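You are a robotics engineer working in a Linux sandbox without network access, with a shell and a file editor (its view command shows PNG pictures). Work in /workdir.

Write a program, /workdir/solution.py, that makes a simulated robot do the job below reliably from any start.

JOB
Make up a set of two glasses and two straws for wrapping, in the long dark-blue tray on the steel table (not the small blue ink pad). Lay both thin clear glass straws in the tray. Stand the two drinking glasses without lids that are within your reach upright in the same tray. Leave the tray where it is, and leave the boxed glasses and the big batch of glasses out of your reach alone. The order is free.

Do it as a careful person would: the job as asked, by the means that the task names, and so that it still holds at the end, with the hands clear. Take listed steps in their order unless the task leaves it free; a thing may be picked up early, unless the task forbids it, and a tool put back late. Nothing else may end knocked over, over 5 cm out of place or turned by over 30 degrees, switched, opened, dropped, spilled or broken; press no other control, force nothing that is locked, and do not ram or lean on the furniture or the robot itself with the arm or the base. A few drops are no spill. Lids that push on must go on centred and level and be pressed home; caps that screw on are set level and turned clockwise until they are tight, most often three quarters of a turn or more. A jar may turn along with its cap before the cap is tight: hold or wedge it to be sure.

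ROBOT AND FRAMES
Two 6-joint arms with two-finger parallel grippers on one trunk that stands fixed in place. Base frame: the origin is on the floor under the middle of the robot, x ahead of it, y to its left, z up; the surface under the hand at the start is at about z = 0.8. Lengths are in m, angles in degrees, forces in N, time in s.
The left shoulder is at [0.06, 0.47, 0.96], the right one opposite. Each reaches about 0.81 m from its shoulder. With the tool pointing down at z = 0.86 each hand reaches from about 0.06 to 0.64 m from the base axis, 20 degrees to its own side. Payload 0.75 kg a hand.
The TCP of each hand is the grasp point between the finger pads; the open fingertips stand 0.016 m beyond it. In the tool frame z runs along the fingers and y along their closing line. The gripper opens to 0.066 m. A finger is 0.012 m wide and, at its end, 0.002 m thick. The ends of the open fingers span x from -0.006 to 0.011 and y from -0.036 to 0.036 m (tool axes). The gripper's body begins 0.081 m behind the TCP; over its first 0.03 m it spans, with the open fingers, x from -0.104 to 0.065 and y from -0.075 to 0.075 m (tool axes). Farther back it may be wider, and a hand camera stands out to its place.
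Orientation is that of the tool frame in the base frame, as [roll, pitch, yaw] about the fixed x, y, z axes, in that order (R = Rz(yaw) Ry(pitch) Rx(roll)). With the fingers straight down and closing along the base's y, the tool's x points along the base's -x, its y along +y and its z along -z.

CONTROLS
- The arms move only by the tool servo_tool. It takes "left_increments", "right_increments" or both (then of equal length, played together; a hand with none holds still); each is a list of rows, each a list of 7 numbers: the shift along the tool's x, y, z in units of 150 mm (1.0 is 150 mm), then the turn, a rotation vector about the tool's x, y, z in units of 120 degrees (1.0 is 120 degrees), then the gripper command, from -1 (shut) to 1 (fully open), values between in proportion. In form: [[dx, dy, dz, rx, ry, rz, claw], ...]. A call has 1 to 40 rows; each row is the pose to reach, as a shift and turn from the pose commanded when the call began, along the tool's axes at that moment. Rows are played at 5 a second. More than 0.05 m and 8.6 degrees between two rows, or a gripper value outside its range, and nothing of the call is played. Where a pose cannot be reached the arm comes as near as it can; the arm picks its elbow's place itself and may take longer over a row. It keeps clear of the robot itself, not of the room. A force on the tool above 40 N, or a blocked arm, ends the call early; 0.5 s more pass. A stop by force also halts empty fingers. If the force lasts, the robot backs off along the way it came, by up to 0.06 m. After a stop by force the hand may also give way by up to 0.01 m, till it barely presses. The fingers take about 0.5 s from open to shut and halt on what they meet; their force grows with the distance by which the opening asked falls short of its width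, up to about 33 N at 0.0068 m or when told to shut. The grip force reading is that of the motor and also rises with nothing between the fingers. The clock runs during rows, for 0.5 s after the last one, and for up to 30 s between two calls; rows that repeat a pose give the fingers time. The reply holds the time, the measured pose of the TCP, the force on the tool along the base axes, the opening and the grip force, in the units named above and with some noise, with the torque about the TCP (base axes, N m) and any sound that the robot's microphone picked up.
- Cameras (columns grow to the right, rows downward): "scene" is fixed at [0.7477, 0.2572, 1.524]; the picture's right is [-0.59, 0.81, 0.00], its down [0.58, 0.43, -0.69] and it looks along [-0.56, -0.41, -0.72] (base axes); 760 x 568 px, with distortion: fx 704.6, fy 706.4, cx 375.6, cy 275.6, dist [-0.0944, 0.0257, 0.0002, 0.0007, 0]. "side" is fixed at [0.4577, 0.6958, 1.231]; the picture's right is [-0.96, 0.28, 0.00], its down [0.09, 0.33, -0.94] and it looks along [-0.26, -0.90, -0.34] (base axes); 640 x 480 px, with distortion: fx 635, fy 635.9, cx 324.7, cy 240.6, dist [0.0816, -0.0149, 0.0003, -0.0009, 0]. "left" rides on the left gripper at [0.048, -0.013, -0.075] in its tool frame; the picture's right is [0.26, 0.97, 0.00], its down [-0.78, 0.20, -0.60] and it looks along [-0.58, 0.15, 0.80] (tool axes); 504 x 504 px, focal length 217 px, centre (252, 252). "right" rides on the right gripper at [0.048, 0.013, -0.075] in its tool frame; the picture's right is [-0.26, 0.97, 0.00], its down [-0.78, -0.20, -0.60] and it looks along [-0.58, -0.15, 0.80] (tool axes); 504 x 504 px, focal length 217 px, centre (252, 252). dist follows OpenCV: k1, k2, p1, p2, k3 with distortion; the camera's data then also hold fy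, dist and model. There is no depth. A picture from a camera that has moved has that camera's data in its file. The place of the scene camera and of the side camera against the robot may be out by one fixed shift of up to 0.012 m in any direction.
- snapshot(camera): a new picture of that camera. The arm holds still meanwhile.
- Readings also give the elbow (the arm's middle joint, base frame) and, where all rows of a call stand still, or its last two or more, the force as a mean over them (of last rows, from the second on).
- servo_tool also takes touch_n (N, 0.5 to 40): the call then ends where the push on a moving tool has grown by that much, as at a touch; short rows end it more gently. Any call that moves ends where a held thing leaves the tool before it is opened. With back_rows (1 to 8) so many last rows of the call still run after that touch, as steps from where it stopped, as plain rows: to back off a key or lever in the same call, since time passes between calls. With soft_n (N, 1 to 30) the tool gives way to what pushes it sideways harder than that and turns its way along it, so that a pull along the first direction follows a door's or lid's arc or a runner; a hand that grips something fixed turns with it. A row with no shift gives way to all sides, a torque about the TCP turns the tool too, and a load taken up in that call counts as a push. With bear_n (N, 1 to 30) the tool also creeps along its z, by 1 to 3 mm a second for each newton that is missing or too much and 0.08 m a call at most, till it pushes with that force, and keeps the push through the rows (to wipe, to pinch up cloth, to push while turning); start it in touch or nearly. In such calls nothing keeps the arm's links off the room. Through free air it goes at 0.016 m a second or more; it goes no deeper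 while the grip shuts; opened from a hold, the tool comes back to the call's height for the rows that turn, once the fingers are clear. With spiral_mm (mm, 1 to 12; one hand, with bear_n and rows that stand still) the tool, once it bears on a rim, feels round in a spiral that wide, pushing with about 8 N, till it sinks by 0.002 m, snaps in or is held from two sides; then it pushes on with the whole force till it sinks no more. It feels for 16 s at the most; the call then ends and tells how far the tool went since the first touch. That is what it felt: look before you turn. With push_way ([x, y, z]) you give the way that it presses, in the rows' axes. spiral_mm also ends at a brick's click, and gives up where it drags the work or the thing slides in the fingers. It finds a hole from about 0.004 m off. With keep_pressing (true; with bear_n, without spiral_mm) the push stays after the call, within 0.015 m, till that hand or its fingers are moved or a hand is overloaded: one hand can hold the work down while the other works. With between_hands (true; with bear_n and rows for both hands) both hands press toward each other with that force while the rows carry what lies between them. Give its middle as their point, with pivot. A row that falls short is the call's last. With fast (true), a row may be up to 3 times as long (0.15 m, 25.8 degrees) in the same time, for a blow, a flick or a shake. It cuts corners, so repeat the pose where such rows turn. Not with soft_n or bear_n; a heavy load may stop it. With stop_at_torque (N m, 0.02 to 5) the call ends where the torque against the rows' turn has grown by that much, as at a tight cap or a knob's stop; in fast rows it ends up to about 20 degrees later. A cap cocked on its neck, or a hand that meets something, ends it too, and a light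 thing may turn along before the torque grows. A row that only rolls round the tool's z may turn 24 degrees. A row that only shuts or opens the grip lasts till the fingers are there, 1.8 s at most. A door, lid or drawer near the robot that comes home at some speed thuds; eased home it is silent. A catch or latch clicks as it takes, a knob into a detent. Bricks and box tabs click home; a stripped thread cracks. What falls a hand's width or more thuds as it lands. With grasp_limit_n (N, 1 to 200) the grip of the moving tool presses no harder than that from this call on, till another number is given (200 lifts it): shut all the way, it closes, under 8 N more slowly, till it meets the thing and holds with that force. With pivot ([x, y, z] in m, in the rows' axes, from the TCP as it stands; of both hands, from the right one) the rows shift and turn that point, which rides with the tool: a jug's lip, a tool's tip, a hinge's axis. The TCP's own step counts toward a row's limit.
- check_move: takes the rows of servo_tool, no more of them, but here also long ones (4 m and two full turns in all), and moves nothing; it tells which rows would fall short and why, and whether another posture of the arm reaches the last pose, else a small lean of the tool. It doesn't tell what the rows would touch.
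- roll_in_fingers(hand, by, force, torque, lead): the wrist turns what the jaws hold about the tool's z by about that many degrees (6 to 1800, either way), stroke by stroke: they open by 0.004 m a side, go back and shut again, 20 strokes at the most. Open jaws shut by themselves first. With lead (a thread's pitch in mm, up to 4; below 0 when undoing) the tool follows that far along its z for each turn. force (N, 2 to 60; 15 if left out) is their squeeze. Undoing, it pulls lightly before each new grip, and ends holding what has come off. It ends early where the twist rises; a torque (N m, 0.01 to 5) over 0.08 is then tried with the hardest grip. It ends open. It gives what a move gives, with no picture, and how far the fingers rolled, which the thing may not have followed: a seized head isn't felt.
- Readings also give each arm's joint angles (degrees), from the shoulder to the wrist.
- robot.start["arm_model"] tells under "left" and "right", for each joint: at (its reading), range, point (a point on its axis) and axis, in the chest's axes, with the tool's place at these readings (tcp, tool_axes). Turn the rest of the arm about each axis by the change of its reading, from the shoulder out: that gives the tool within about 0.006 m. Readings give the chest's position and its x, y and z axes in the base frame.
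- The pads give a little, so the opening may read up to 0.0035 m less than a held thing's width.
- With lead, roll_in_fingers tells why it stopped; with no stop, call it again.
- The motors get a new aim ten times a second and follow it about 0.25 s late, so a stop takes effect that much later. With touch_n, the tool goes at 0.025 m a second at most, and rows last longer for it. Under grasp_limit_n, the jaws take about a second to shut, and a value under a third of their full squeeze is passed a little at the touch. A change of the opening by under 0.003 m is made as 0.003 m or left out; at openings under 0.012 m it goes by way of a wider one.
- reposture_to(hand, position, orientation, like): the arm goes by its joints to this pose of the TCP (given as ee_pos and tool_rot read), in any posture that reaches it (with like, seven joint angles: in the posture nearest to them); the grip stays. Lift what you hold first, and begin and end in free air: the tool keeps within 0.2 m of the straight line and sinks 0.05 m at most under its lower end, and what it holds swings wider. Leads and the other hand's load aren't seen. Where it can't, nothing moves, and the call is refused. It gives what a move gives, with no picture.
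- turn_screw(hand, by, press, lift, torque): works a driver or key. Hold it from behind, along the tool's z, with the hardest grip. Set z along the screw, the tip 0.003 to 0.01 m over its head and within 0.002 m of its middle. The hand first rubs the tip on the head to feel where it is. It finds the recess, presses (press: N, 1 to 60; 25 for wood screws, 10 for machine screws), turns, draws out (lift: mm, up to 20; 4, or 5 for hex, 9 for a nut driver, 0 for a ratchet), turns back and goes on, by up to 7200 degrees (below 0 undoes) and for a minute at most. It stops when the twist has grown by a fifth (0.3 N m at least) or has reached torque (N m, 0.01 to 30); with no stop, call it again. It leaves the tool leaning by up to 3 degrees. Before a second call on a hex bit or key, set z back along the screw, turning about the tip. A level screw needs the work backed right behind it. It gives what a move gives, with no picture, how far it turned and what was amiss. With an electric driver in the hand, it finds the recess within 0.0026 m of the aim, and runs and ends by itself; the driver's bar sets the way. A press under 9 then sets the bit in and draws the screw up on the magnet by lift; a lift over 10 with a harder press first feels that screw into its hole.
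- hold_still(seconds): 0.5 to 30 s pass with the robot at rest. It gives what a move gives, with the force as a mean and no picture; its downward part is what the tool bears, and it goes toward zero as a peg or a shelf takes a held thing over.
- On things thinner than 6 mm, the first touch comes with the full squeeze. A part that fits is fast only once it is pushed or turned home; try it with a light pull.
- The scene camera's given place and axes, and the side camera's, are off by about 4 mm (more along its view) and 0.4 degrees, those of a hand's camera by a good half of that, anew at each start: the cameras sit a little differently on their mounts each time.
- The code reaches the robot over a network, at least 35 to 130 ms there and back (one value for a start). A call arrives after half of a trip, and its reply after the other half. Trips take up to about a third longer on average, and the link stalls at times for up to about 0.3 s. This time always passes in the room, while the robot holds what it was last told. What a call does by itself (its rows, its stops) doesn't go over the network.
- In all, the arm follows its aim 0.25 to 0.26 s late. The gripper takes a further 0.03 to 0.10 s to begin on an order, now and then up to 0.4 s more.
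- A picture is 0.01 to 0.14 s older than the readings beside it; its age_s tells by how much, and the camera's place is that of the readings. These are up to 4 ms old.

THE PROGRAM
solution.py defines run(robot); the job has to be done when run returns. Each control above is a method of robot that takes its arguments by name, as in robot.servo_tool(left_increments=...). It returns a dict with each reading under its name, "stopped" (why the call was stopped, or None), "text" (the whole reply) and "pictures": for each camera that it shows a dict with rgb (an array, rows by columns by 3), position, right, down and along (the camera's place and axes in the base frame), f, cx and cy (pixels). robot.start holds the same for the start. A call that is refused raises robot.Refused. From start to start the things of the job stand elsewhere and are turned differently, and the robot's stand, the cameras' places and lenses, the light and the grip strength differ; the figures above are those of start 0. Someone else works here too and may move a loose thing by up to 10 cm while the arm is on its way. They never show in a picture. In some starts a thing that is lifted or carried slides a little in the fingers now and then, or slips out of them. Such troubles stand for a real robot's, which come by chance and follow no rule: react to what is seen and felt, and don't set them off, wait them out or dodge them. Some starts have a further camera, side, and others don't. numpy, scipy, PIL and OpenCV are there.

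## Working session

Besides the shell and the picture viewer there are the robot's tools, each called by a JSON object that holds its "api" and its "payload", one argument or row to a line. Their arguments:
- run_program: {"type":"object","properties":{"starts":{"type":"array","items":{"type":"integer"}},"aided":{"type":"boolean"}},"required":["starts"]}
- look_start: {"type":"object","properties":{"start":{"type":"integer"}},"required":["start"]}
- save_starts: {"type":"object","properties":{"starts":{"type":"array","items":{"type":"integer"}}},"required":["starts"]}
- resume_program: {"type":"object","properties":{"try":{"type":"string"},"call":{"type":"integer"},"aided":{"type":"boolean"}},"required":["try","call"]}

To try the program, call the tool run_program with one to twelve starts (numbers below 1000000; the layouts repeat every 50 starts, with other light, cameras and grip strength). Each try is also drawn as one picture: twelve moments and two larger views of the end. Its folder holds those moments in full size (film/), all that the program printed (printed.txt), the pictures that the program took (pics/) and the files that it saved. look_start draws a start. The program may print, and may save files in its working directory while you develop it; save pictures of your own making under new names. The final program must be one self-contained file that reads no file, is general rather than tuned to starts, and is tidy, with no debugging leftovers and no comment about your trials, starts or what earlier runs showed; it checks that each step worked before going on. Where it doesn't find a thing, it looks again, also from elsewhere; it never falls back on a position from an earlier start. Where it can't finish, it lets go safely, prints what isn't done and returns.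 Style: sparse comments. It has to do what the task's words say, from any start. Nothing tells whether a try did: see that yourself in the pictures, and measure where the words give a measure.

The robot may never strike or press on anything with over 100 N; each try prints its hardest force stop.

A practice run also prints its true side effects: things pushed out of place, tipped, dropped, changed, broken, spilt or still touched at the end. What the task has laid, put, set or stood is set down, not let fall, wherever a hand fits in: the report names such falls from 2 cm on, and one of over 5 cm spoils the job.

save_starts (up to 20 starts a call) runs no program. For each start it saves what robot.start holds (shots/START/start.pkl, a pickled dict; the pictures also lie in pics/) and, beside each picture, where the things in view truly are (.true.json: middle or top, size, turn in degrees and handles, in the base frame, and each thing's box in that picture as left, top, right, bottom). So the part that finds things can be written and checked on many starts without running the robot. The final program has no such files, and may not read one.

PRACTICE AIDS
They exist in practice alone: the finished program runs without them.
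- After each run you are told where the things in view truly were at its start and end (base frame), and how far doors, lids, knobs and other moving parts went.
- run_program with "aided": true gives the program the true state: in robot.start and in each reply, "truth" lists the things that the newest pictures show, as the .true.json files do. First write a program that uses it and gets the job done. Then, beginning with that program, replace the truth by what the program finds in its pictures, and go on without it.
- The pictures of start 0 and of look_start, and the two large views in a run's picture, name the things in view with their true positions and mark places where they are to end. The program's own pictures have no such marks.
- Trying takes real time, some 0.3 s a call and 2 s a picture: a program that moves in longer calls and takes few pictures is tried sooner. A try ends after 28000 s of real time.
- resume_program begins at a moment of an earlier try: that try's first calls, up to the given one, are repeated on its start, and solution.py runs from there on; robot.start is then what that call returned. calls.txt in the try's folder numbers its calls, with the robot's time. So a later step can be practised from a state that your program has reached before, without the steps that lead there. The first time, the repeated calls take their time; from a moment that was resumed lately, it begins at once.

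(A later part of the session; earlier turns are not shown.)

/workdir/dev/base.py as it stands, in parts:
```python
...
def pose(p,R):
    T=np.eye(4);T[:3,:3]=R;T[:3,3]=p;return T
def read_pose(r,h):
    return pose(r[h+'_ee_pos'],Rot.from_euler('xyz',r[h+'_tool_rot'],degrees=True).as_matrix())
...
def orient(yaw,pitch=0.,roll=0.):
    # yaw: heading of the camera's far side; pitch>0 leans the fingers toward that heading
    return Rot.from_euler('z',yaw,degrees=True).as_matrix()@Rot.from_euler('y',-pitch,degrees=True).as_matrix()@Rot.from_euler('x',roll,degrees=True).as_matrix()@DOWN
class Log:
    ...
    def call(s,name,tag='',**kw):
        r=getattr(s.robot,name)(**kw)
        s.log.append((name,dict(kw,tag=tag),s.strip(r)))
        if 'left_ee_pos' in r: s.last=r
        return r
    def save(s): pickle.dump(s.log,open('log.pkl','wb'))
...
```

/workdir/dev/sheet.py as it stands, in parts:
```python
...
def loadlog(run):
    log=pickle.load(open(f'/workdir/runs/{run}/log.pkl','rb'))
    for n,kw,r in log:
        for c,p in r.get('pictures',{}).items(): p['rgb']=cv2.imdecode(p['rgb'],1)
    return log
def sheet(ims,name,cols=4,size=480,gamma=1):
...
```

View /workdir/dev/sheet.jpg

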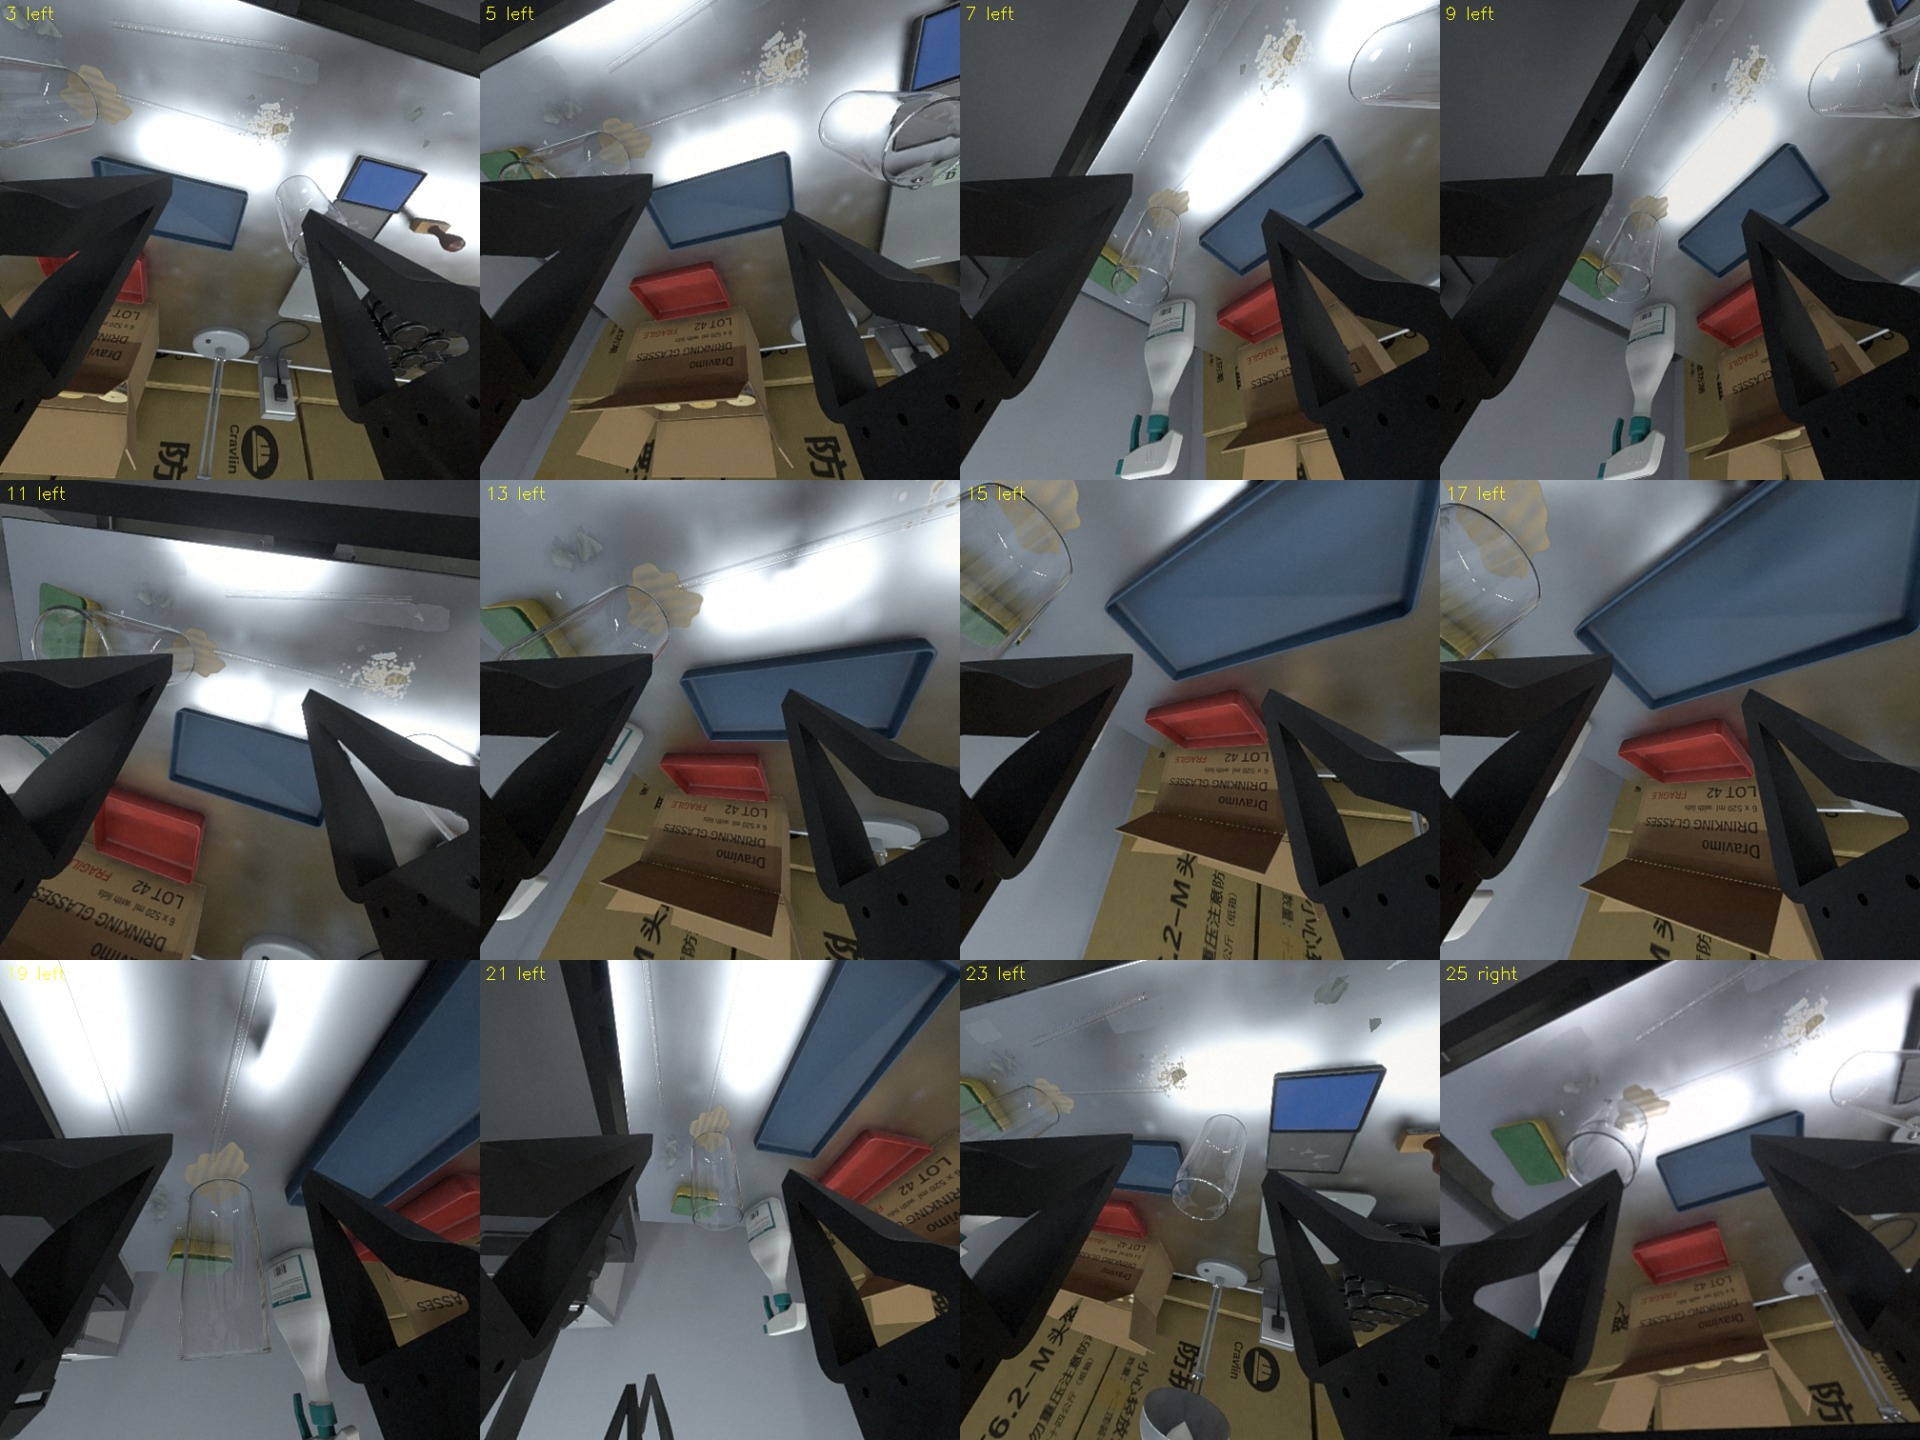

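```bash
cd /workdir/dev; cat > z.py <<'EOF'
from sheet import *
log=loadlog('003_start4')
def g(i): return list(log[i][2]['pictures'].values())[0]['rgb'][...,::-1]
a=cv2.resize(g(17)[0:260,130:504],None,fx=3,fy=3,interpolation=cv2.INTER_CUBIC)
b=cv2.resize(g(19)[0:260,150:400],None,fx=3,fy=3,interpolation=cv2.INTER_CUBIC)
c=cv2.resize(g(13)[0:290,190:504],None,fx=3,fy=3,interpolation=cv2.INTER_CUBIC)[:780]
d=cv2.resize(g(11)[60:320,190:500],None,fx=3,fy=3,interpolation=cv2.INTER_CUBIC)
cv2.imwrite('z.jpg',np.vstack([np.hstack([a,b]),np.hstack([c,d])]),[1,92])
print(log[17][2])
EOF
python3 z.py | cut -c1-300; cat ../runs/003_start4/calls.txt | head -12 | cut -c1-200; cat ../runs/003_start4/pics/003_left.json
```

```text
{'stopped': None, 'text': 'taken', 'taken': '', 'truth': [{'name': 'glass straw', 'centre': [0.242, 0.032, 0.804], 'size': [0.2, 0.008, 0.008], 'yaw': -84.0, 'tilt': 0, 'foot_top_z': [0.8, 0.808]}, {'name': 'straw tray', 'top': [0.468, 0.009, 0.803], 'size': [0.228, 0.108], 'yaw': 89.0}, {'name': 'g
        [107, 118, 127],
        [110, 117, 123],
        ...,
        [ 49,  62,  77],
        [ 48,  61,  75],
        [ 49,  62,  75]],

       [[110, 122, 132],
        [113, 122, 133],
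        [115, 121, 128],
        ...,
        [ 51,  63,  79],
        [ 51,  63,  78],
        [ 49,  63,  76]],

       [[110, 120, 132],
        [113, 123, 135],
        [114, 122, 130],
        ...,
        [ 47,  60,  74],
        [ 47,  59,  74],
        [ 48,  59,  73]],

       ...,

       [[109, 117, 125],
        [112, 121, 128],
        [112, 119, 127],
        ...,
        [ 11,  14,  14],
        [ 13,  15,  15],
        [ 14,  15,  16]],

       [[109, 116, 124],
        [112, 119, 128],
        [112, 118, 127],
        ...,
        [ 11,  13,  13],
        [ 11,  15,  14],
        [ 10,  13,  11]],

       [[113, 123, 130],
        [112, 119, 129],
        [111, 119, 127],
        ...,
        [ 12,  13,  14],
        [ 12,  15,  13],
        [  8,  11,   8]]], shape=(504, 504, 3), dtype=uint8)}}}
1 2.2 s servo_tool
2 3.6 s servo_tool
3 3.6 s snapshot
4 5.4 s servo_tool
5 5.4 s snapshot
6 7.2 s servo_tool
7 7.2 s snapshot
8 8.2 s servo_tool
9 8.2 s snapshot
10 11.0 s servo_tool
11 11.1 s snapshot
12 13.3 s servo_tool
{"position": [0.2831, 0.0882, 1.1294], "right": [-0.2586, 0.9659, -0.0023], "down": [0.7737, 0.2086, 0.5982], "along": [0.5784, 0.153, -0.8013], "f": 216.6, "cx": 252.0, "cy": 252.0, "age_s": 0.043}
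```

View /workdir/dev/z.jpg

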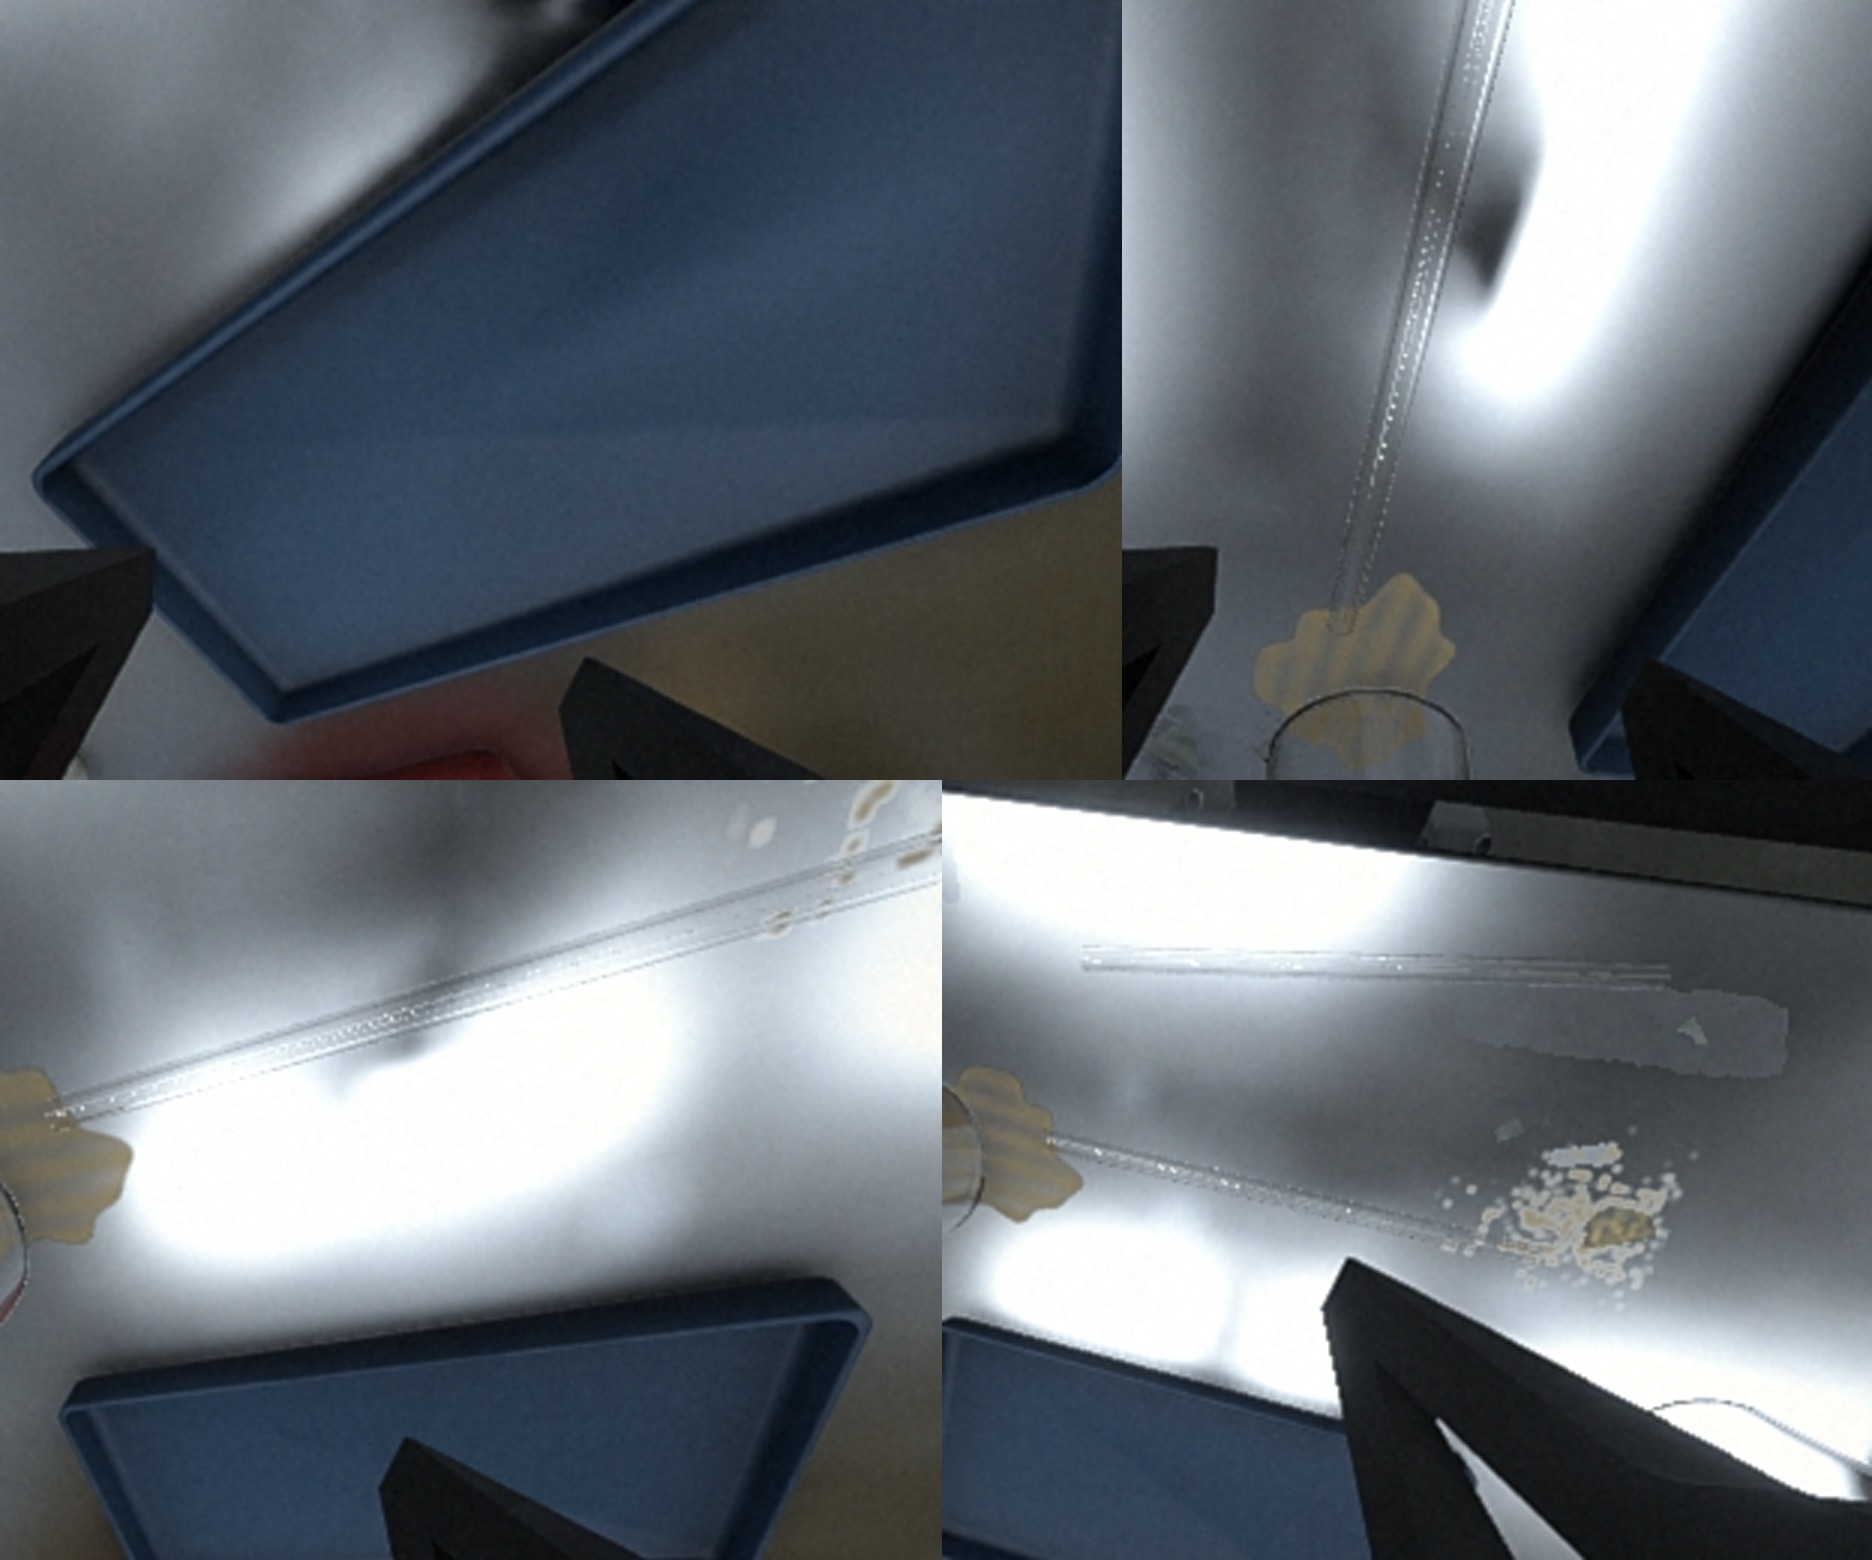

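```bash
cd /workdir/dev; cat > geo.py <<'EOF'
import numpy as np,cv2
from scipy.spatial.transform import Rotation as Rot
def campose(p):
    R=np.array([p['right'],p['down'],p['along']],float).T
    u,_,v=np.linalg.svd(R);T=np.eye(4);T[:3,:3]=u@v;T[:3,3]=p['position'];return T
def proj(p,X,T=None):
    T=campose(p) if T is None else T
    c=(np.asarray(X,float)-T[:3,3])@T[:3,:3]
    z=np.maximum(c[...,2],1e-3);x=c[...,0]/z;y=c[...,1]/z
    if 'dist' in p:
        k1,k2,p1,p2,k3=p['dist'];r=np.minimum(x*x+y*y,2);k=1+r*(k1+r*(k2+r*k3))
        x,y=x*k+2*p1*x*y+p2*(r+2*x*x),y*k+p1*(r+2*y*y)+2*p2*x*y
    return np.stack([p['f']*x+p['cx'],p.get('fy',p['f'])*y+p['cy']],-1)
def draw(im,p,things,T=None,k=1):
    def line(P,col):
        uv=proj(p,P,T);uv=(uv+.5)*k-.5
        if np.abs(uv).max()<1e4: cv2.polylines(im,[(uv*16).astype(np.int32)],False,col,1,cv2.LINE_AA,4)
    a=np.linspace(0,2*np.pi,40)
    for t in things:
        if 'centre' not in t or 'size' not in t: continue
        c=np.array(t['centre']);y=np.radians(t['yaw']);u=np.array([np.cos(y),np.sin(y),0]);v=np.array([-u[1],u[0],0])
        if t['name']=='drinking glass':
            for z,r in((-.074,.035),(.074,.033)): line(c+np.c_[r*np.cos(a),r*np.sin(a),z+0*a],(0,255,0))
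        if t['name']=='glass straw': line(c+np.linspace(-.1,.1,9)[:,None]*u,(0,0,255))
        if t['name']=='straw tray':
            line(np.array([c+u*i*.12+v*j*.06+[0,0,.011] for i,j in[(1,1),(1,-1),(-1,-1),(-1,1),(1,1)]]),(0,255,255))
EOF
cat > ba.py <<'EOF'
import sys
from sheet import *
from geo import *
from base import read_pose
from scipy.optimize import least_squares
from scipy.sparse import lil_matrix
def views(run):
    log=loadlog(run);V=[];last=None
    for n,kw,r in log:
        if 'left_ee_pos' in r:last=r
        for c,p in r.get('pictures',{}).items(): V.append(dict(cam=c,p=p,r=last,truth=r.get('truth'),tag=kw.get('tag')))
    return V
if __name__=='__main__':
    V=views(sys.argv[1])
    ims=[]
    for v in V[4:]:
        im=v['p']['rgb'][...,::-1].copy();draw(im,v['p'],V[-1]['truth']+V[0]['truth']);ims.append(im)
    sheet([ims[i] for i in (0,1,4,6,8,10,11,13,15,17,21,22)],'sheet.jpg',gamma=.8,size=400)
EOF
python3 ba.py 003_start4
```

```text
(no output)
```

View /workdir/dev/sheet.jpg

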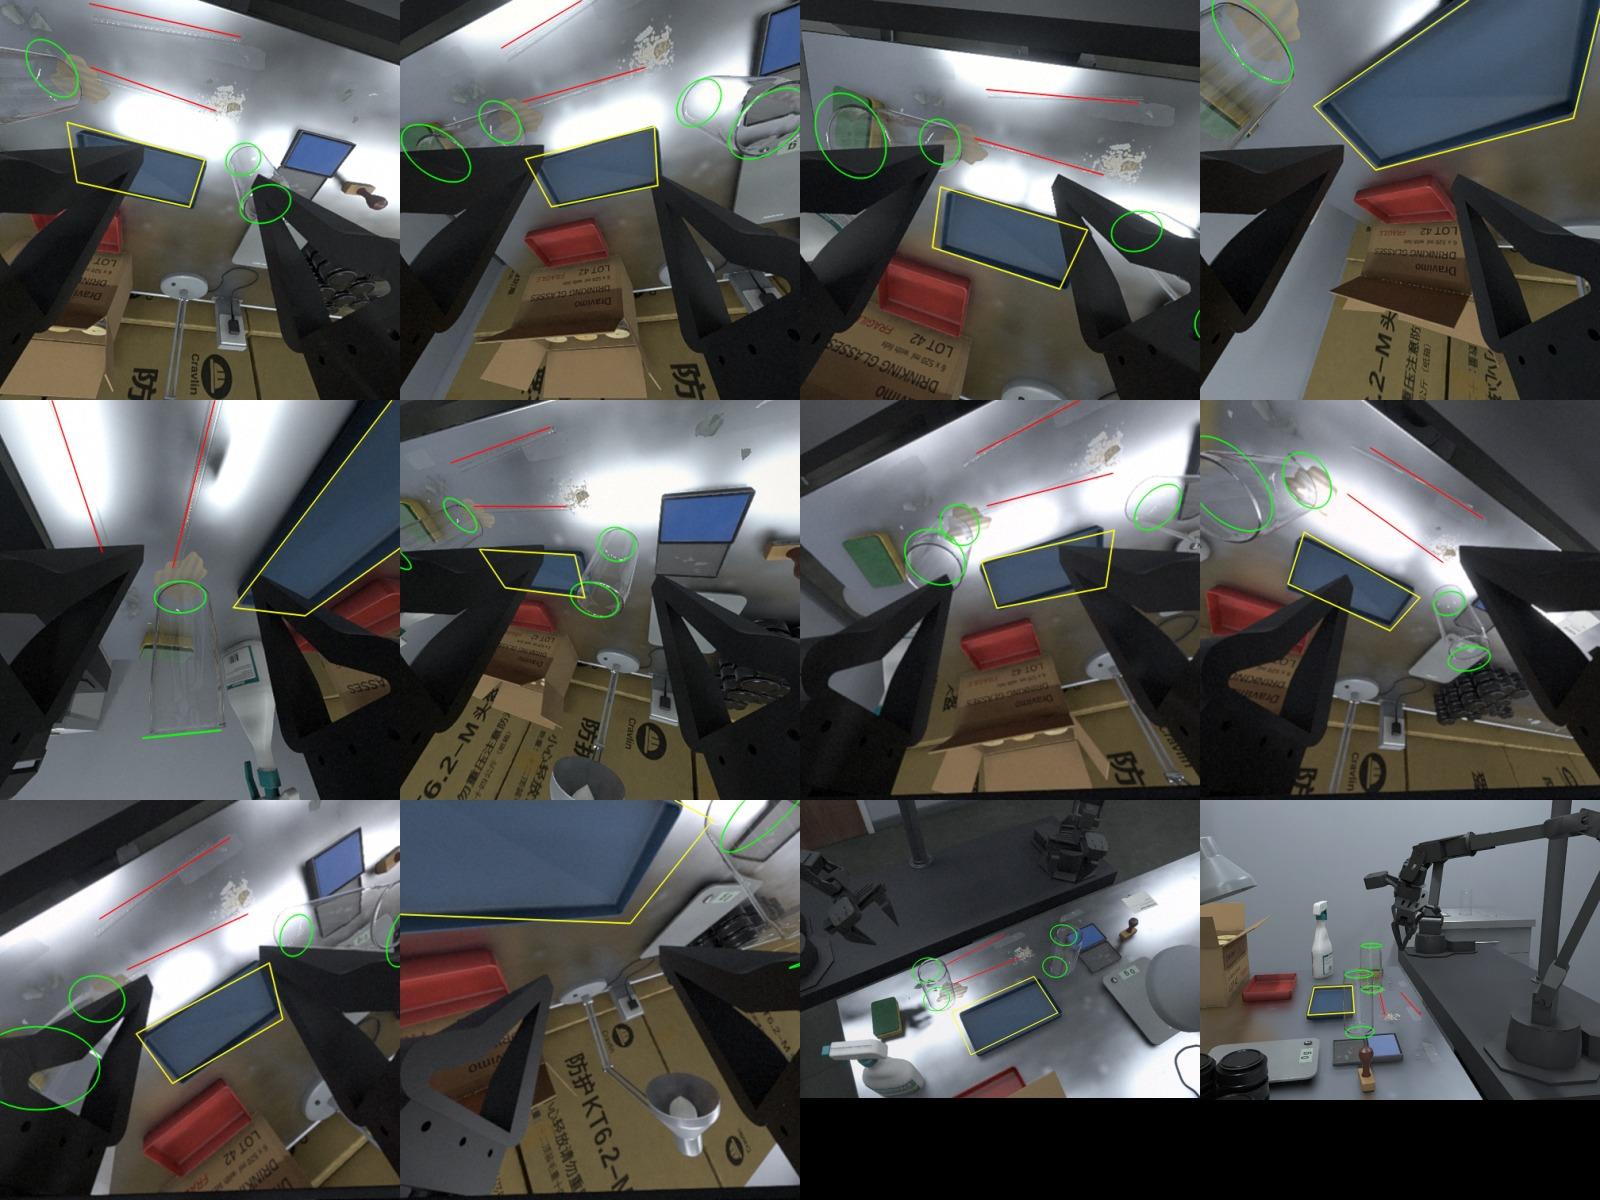

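```bash
cd /workdir/dev; cat >> base.py <<'EOF'
SIDE={'left':1,'right':-1}
UPPER,FORE,HAND=0.3059,0.300,0.1997
def rot(axis,a): return Rot.from_euler(axis,a,degrees=True).as_matrix()
def ik(h,T):
    """heading, upper arm from vertical, elbow bend, forearm roll, wrist bend, wrist roll (deg), own sign convention"""
    w=T[:3,3]-HAND*T[:3,2]-[0.06,0.47*SIDE[h],0.96]
    D=np.linalg.norm(w);head=np.degrees(np.arctan2(w[1],w[0]))
    c=(D*D-UPPER**2-FORE**2)/(2*UPPER*FORE)
    if abs(c)>1: return None
    bend=np.arccos(c)
    up=np.degrees(np.arctan2(np.hypot(w[0],w[1]),w[2])-np.arctan2(FORE*np.sin(bend),UPPER+FORE*np.cos(bend)))
    bend=np.degrees(bend)
    F=rot('z',head)@rot('y',up+bend)
    a,b,c=Rot.from_matrix(F.T@T[:3,:3]).as_euler('ZYZ',degrees=True)
    return np.array([head,up,bend,a,b,c])
EOF
cat > t.py <<'EOF'
from ba import *
from base import *
V=views('003_start4')
for v in V[4:-2:2]:
    h=v['cam'];print(h,np.round(ik(h,read_pose(v['r'],h)),1),v['r'][h+'_joint angles'])
EOF
python3 t.py
```

```text
left [-53.7  31.2  52.6   0.   96.1 -53.9] [53.7, 20.0, 0.0, 63.7, 0.1, 96.2, 53.8]
left [-6.180e+01  4.790e+01  2.850e+01  1.000e-01  1.053e+02 -2.100e+00] [61.8, 36.7, 0.0, 39.7, -0.1, 105.4, 2.0]
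left [-51.4  50.8  34.9 -21.6  94.1 -49.5] [51.4, 39.6, 0.0, 46.0, 21.7, 94.2, 49.4]
left [-49.4  40.8  61.8  -2.9  51.   -3.7] [49.4, 29.6, 0.0, 73.1, 3.0, 51.0, 3.6]
left [-61.2  43.2  66.7   0.8  53.4  28.1] [61.2, 32.0, 0.0, 78.0, -0.8, 53.4, -28.1]
left [-38.2  -6.7 104.7  -7.6  65.2 -15.7] [38.1, -17.9, 0.0, 115.9, 7.7, 65.2, 15.6]
right [ 5.730e+01  5.940e+01  2.900e+00 -1.000e-01  1.166e+02  4.010e+01] [57.3, 48.3, 0.0, 13.8, 0.0, 116.8, 40.1]
right [ 64.1  59.5   5.7  -0.3 115.3  16.7] [64.0, 48.8, 0.0, 15.8, -0.3, 116.0, 16.6]
right [ 54.8  32.7  74.7 -19.4  31.6  36.2] [54.8, 21.5, 0.0, 85.8, -19.4, 31.7, 36.1]
right [65.1 47.3 56.  -9.7 52.4 -7.9] [65.1, 36.2, 0.0, 67.0, -9.7, 52.6, -7.9]
right [ 58.1 -10.3 113.2  -5.7  52.6  52.9] [58.1, -21.6, 0.0, 124.5, -5.6, 52.7, 52.7]
```

```bash
cd /workdir/dev; cat >> base.py <<'EOF'
def between(T0,T1,f):
    w=Rot.from_matrix(T0[:3,:3].T@T1[:3,:3]).as_rotvec()
    return pose(T0[:3,3]+f*(T1[:3,3]-T0[:3,3]),T0[:3,:3]@Rot.from_rotvec(w*f).as_matrix())
def good(h,T,bend=35):
    q=ik(h,T)
    return q is not None and bend<q[2]<140 and 18<q[4]<118 and abs(q[5])<160 and abs(q[3])<100
def smooth_rows(T0,T1,grip,step=0.035,turn=7.5,hold=1):
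    d=T0[:3,:3].T@(T1[:3,3]-T0[:3,3]);w=Rot.from_matrix(T0[:3,:3].T@T1[:3,:3]).as_rotvec(degrees=True)
    n=max(1,int(np.ceil(max(np.linalg.norm(d)/step,np.linalg.norm(w)/turn))))
    return [[*map(float,d*f/0.15),*map(float,w*f/120),float(grip)] for f in list(np.arange(1,n+1)/n)+[1.]*hold]
class Dev(Log):
    def __init__(s,robot):
        super().__init__(robot);s.cmd={h:read_pose(robot.start,h) for h in SIDE};s.g={h:1. for h in SIDE}
        s.truth=robot.start.get('truth')
    def go(s,h,T,g=None,step=.035,turn=7.5,hold=1,quiet=False,**kw):
        if g is not None:s.g[h]=g
        r=s.call('servo_tool',**{h+'_increments':smooth_rows(s.cmd[h],T,s.g[h],step,turn,hold)},**kw)
        M=read_pose(r,h)
        if not quiet or r['stopped']: print(len(s.log)-1,kw.get('tag',''),h,np.round(T[:3,3],3),'err',np.round((M[:3,3]-T[:3,3])*1000,1),np.round(Rot.from_matrix(M[:3,:3]@T[:3,:3].T).as_rotvec(degrees=True),1),r['stopped'],'F',r[h+'_ft_force'],'op',r[h+'_opening'],r[h+'_gripper_force'],'q',np.round(ik(h,M)) if ik(h,M) is not None else None,[l for l in r['text'].split('\n') if not l.startswith(('left','right','chest','clock'))])
        s.cmd[h]=T if not r['stopped'] else M
        return r
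    def snap(s,c,tag=''): return s.call('snapshot',tag=tag,camera=c)
    def things(s,name,r=None): return [t for t in (r or s.last)['truth'] if t['name']==name and 'centre' in t]
EOF
cat > exp2.py <<'EOF'
def run(robot):
    L=Dev(robot);np.set_printoptions(suppress=True,linewidth=200)
    rng=np.random.default_rng(int(abs(robot.start['left_ee_pos'][0])*1e4))
    try:
        tray=np.array(L.things('straw tray')[0]['centre'])
        park={h:pose([.24,.33*SIDE[h],1.12],orient(-35*SIDE[h])) for h in SIDE}
        for h in SIDE:
            T=L.cmd[h].copy();T[2,3]=max(T[2,3],1.03);L.go(h,T,quiet=True);L.go(h,park[h],quiet=True)
        L.snap('scene');L.snap('side')
        for h,s in SIDE.items():
            n=0
            while n<18:
                p=np.array([rng.uniform(.2,.48),tray[1]+s*rng.uniform(-.05,.25),rng.uniform(.985,1.1)])
                T=pose(p,orient(-s*rng.uniform(-50,150),rng.uniform(-25,30),rng.uniform(-25,25)))
                if T[2,2]>-.8 or not all(good(h,between(L.cmd[h],T,f),30) for f in np.linspace(.2,1,9)): continue
                if np.degrees(Rot.from_matrix(L.cmd[h][:3,:3].T@T[:3,:3]).magnitude())>130: continue
                c=T[:3,:3].T@(tray-p)-[.048,-.013*s,-.075]
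                al=np.array([-.58,.15*s,.8]);dn=np.array([-.78,.2*s,-.6]);rt=np.array([.26*s,.97,0])
                if c@al<.1 or not -.8<c@dn/(c@al)<-.1 or abs(c@rt/(c@al))>.6: continue
                L.go(h,T,hold=2,quiet=True);L.snap(h);n+=1
            L.go(h,pose([.26,.2*s,1.08],orient(-50*s)),quiet=True);L.go(h,park[h],quiet=True)
    finally:
        L.save()
EOF
cat base.py exp2.py > ../solution.py
```

```text
(no output)
```

{"api": "run_program", "payload": {
  "starts": [1,2,3],
  "aided": true
}}

```text
start 1: the program ran to its end; ended at 121 s after 82 calls; force stops 0; side effects: none; picture: runs/004_start1/film.png
truly, at the start (base frame, m): glass straw middle [0.3, 0.03, 0.804], turned -90.0 degrees; straw tray top [0.47, 0.03, 0.803], turned -90.0 degrees; glass straw middle [0.338, 0.061, 0.804], turned 87.0 degrees; drinking glass middle [0.414, 0.205, 0.874], turned -91.0 degrees; drinking glass middle [0.301, -0.144, 0.874], turned 7.0 degrees; sponge middle [0.38, -0.28, 0.816]; straw tray middle [0.47, 0.03, 0.811], turned -90.0 degrees; spray bottle trigger middle [0.537, -0.335, 1.025], turned to -0.0 degrees (shut 0.0, open 20.0); ink pad middle [0.44, 0.33, 0.808], turned -90.0 degrees; spray bottle middle [0.55, -0.3, 0.935], turned 70.0 degrees; kitchen scale tare button middle [0.564, 0.305, 0.819], slid to -0.0 (shut 0.0, open 0.002); rubber stamp middle [0.45, 0.46, 0.837], turned -85.0 degrees
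truly, at the end (base frame, m): glass straw middle [0.3, 0.03, 0.804], turned -90.0 degrees; straw tray top [0.47, 0.03, 0.803], turned -90.0 degrees; glass straw middle [0.338, 0.061, 0.804], turned 87.0 degrees; drinking glass middle [0.414, 0.205, 0.874], turned -91.0 degrees; drinking glass middle [0.301, -0.144, 0.874], turned 7.0 degrees; spray bottle trigger middle [0.537, -0.335, 1.025], turned to -0.0 degrees (shut 0.0, open 20.0); sponge middle [0.38, -0.28, 0.816]; ink pad middle [0.44, 0.33, 0.808], turned -90.0 degrees; spray bottle middle [0.55, -0.3, 0.935], turned 70.0 degrees; rubber stamp middle [0.45, 0.46, 0.837], turned -85.0 degrees; packing slip middle [0.36, 0.6, 0.8], its own corners [[0.327, 0.655, 0.8], [0.32, 0.55, 0.8], [0.393, 0.545, 0.8], [0.401, 0.65, 0.8]], 100% lying open; kitchen scale tare button middle [0.564, 0.305, 0.819], slid to -0.0 (shut 0.0, open 0.002)
truly, parts that move: spray bottle trigger turns from 0 (shut) to 20 (open) degrees: -0 at the start, -0 to -0 on the way, -0 at the end; kitchen scale tare button slides from 0 (shut) to 2 (open) mm: -0 at the start, -0 to -0 on the way, -0 at the end; long sample box flap turns from 0 (shut) to 190 (open) degrees: 150.1 at the start, 150.1 to 150.1 on the way, 150.1 at the end

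start 2: the program ran to its end; ended at 105 s after 82 calls; force stops 0; side effects: none; picture: runs/004_start2/film.png
truly, at the start (base frame, m): glass straw middle [0.245, 0.079, 0.804], turned -107.0 degrees; straw tray top [0.436, 0.094, 0.803], turned -82.0 degrees; glass straw middle [0.34, 0.132, 0.804], turned 91.0 degrees; drinking glass middle [0.454, 0.273, 0.874], turned 90.0 degrees; drinking glass middle [0.455, -0.1, 0.874], turned 112.0 degrees; spray bottle trigger middle [0.487, -0.285, 1.025], turned to -0.0 degrees (shut 0.0, open 20.0); sponge middle [0.33, -0.23, 0.816]; spray bottle middle [0.5, -0.25, 0.935], turned 70.0 degrees; straw tray middle [0.436, 0.094, 0.811], turned -82.0 degrees; ink pad middle [0.39, 0.38, 0.808], turned -90.0 degrees; kitchen scale tare button middle [0.514, 0.355, 0.819], slid to -0.0 (shut 0.0, open 0.002); long sample box flap middle [0.712, -0.125, 0.998], turned to 150.1 degrees (shut 0.0, open 190.0); rubber stamp middle [0.4, 0.51, 0.837], turned -85.0 degrees; reject tray middle [0.655, -0.095, 0.815], turned -90.0 degrees; kitchen scale middle [0.6, 0.41, 0.809], turned -90.0 degrees
truly, at the end (base frame, m): glass straw middle [0.245, 0.079, 0.804], turned -107.0 degrees; straw tray top [0.436, 0.094, 0.803], turned -82.0 degrees; glass straw middle [0.34, 0.132, 0.804], turned 91.0 degrees; drinking glass middle [0.454, 0.273, 0.874], turned 90.0 degrees; drinking glass middle [0.455, -0.1, 0.874], turned 112.0 degrees; spray bottle trigger middle [0.487, -0.285, 1.025], turned to -0.0 degrees (shut 0.0, open 20.0); sponge middle [0.33, -0.23, 0.816]; ink pad middle [0.39, 0.38, 0.808], turned -90.0 degrees; spray bottle middle [0.5, -0.25, 0.935], turned 70.0 degrees; rubber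 stamp middle [0.4, 0.51, 0.837], turned -85.0 degrees; kitchen scale tare button middle [0.514, 0.355, 0.819], slid to -0.0 (shut 0.0, open 0.002); straw tray middle [0.436, 0.094, 0.811], turned -82.0 degrees
truly, parts that move: spray bottle trigger turns from 0 (shut) to 20 (open) degrees: -0 at the start, -0 to -0 on the way, -0 at the end; kitchen scale tare button slides from 0 (shut) to 2 (open) mm: -0 at the start, -0 to -0 on the way, -0 at the end; long sample box flap turns from 0 (shut) to 190 (open) degrees: 150.1 at the start, 150.1 to 150.1 on the way, 150.1 at the end

start 3: the program ran to its end; ended at 113 s after 82 calls; force stops 0; side effects: none; picture: runs/004_start3/film.png
truly, at the start (base frame, m): glass straw middle [0.256, 0.195, 0.804], turned 94.0 degrees; straw tray top [0.461, 0.075, 0.803], turned 107.0 degrees; glass straw middle [0.327, 0.065, 0.804], turned 87.0 degrees; drinking glass middle [0.32, 0.26, 0.874], turned -90.0 degrees; drinking glass middle [0.245, -0.083, 0.874], turned 0.0 degrees; ink pad middle [0.39, 0.38, 0.808], turned -90.0 degrees; straw tray middle [0.461, 0.075, 0.811], turned 107.0 degrees; sponge middle [0.33, -0.23, 0.816]; kitchen scale tare button middle [0.514, 0.355, 0.819], slid to -0.0 (shut 0.0, open 0.002); spray bottle middle [0.5, -0.25, 0.935], turned 70.0 degrees; spray bottle trigger middle [0.487, -0.285, 1.025], turned to -0.0 degrees (shut 0.0, open 20.0); rubber stamp middle [0.4, 0.51, 0.837], turned -85.0 degrees; kitchen scale middle [0.6, 0.41, 0.809], turned -90.0 degrees; reject tray middle [0.655, -0.095, 0.815], turned -90.0 degrees; long sample box flap middle [0.712, -0.125, 0.998], turned to 150.1 degrees (shut 0.0, open 190.0); black plastic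 lid middle [0.599, 0.562, 0.882], turned 54.0 degrees
truly, at the end (base frame, m): glass straw middle [0.256, 0.195, 0.804], turned 94.0 degrees; straw tray top [0.461, 0.075, 0.803], turned 107.0 degrees; glass straw middle [0.327, 0.065, 0.804], turned 87.0 degrees; drinking glass middle [0.32, 0.26, 0.874], turned -90.0 degrees; drinking glass middle [0.245, -0.083, 0.874], turned 0.0 degrees; spray bottle trigger middle [0.487, -0.285, 1.025], turned to -0.0 degrees (shut 0.0, open 20.0); sponge middle [0.33, -0.23, 0.816]; ink pad middle [0.39, 0.38, 0.808], turned -90.0 degrees; spray bottle middle [0.5, -0.25, 0.935], turned 70.0 degrees; rubber stamp middle [0.4, 0.51, 0.837], turned -85.0 degrees; kitchen scale tare button middle [0.514, 0.355, 0.819], slid to -0.0 (shut 0.0, open 0.002)
truly, parts that move: kitchen scale tare button slides from 0 (shut) to 2 (open) mm: -0 at the start, -0 to -0 on the way, -0 at the end; spray bottle trigger turns from 0 (shut) to 20 (open) degrees: -0 at the start, -0 to -0 on the way, -0 at the end; long sample box flap turns from 0 (shut) to 190 (open) degrees: 150.1 at the start, 150.1 to 150.1 on the way, 150.1 at the end
```

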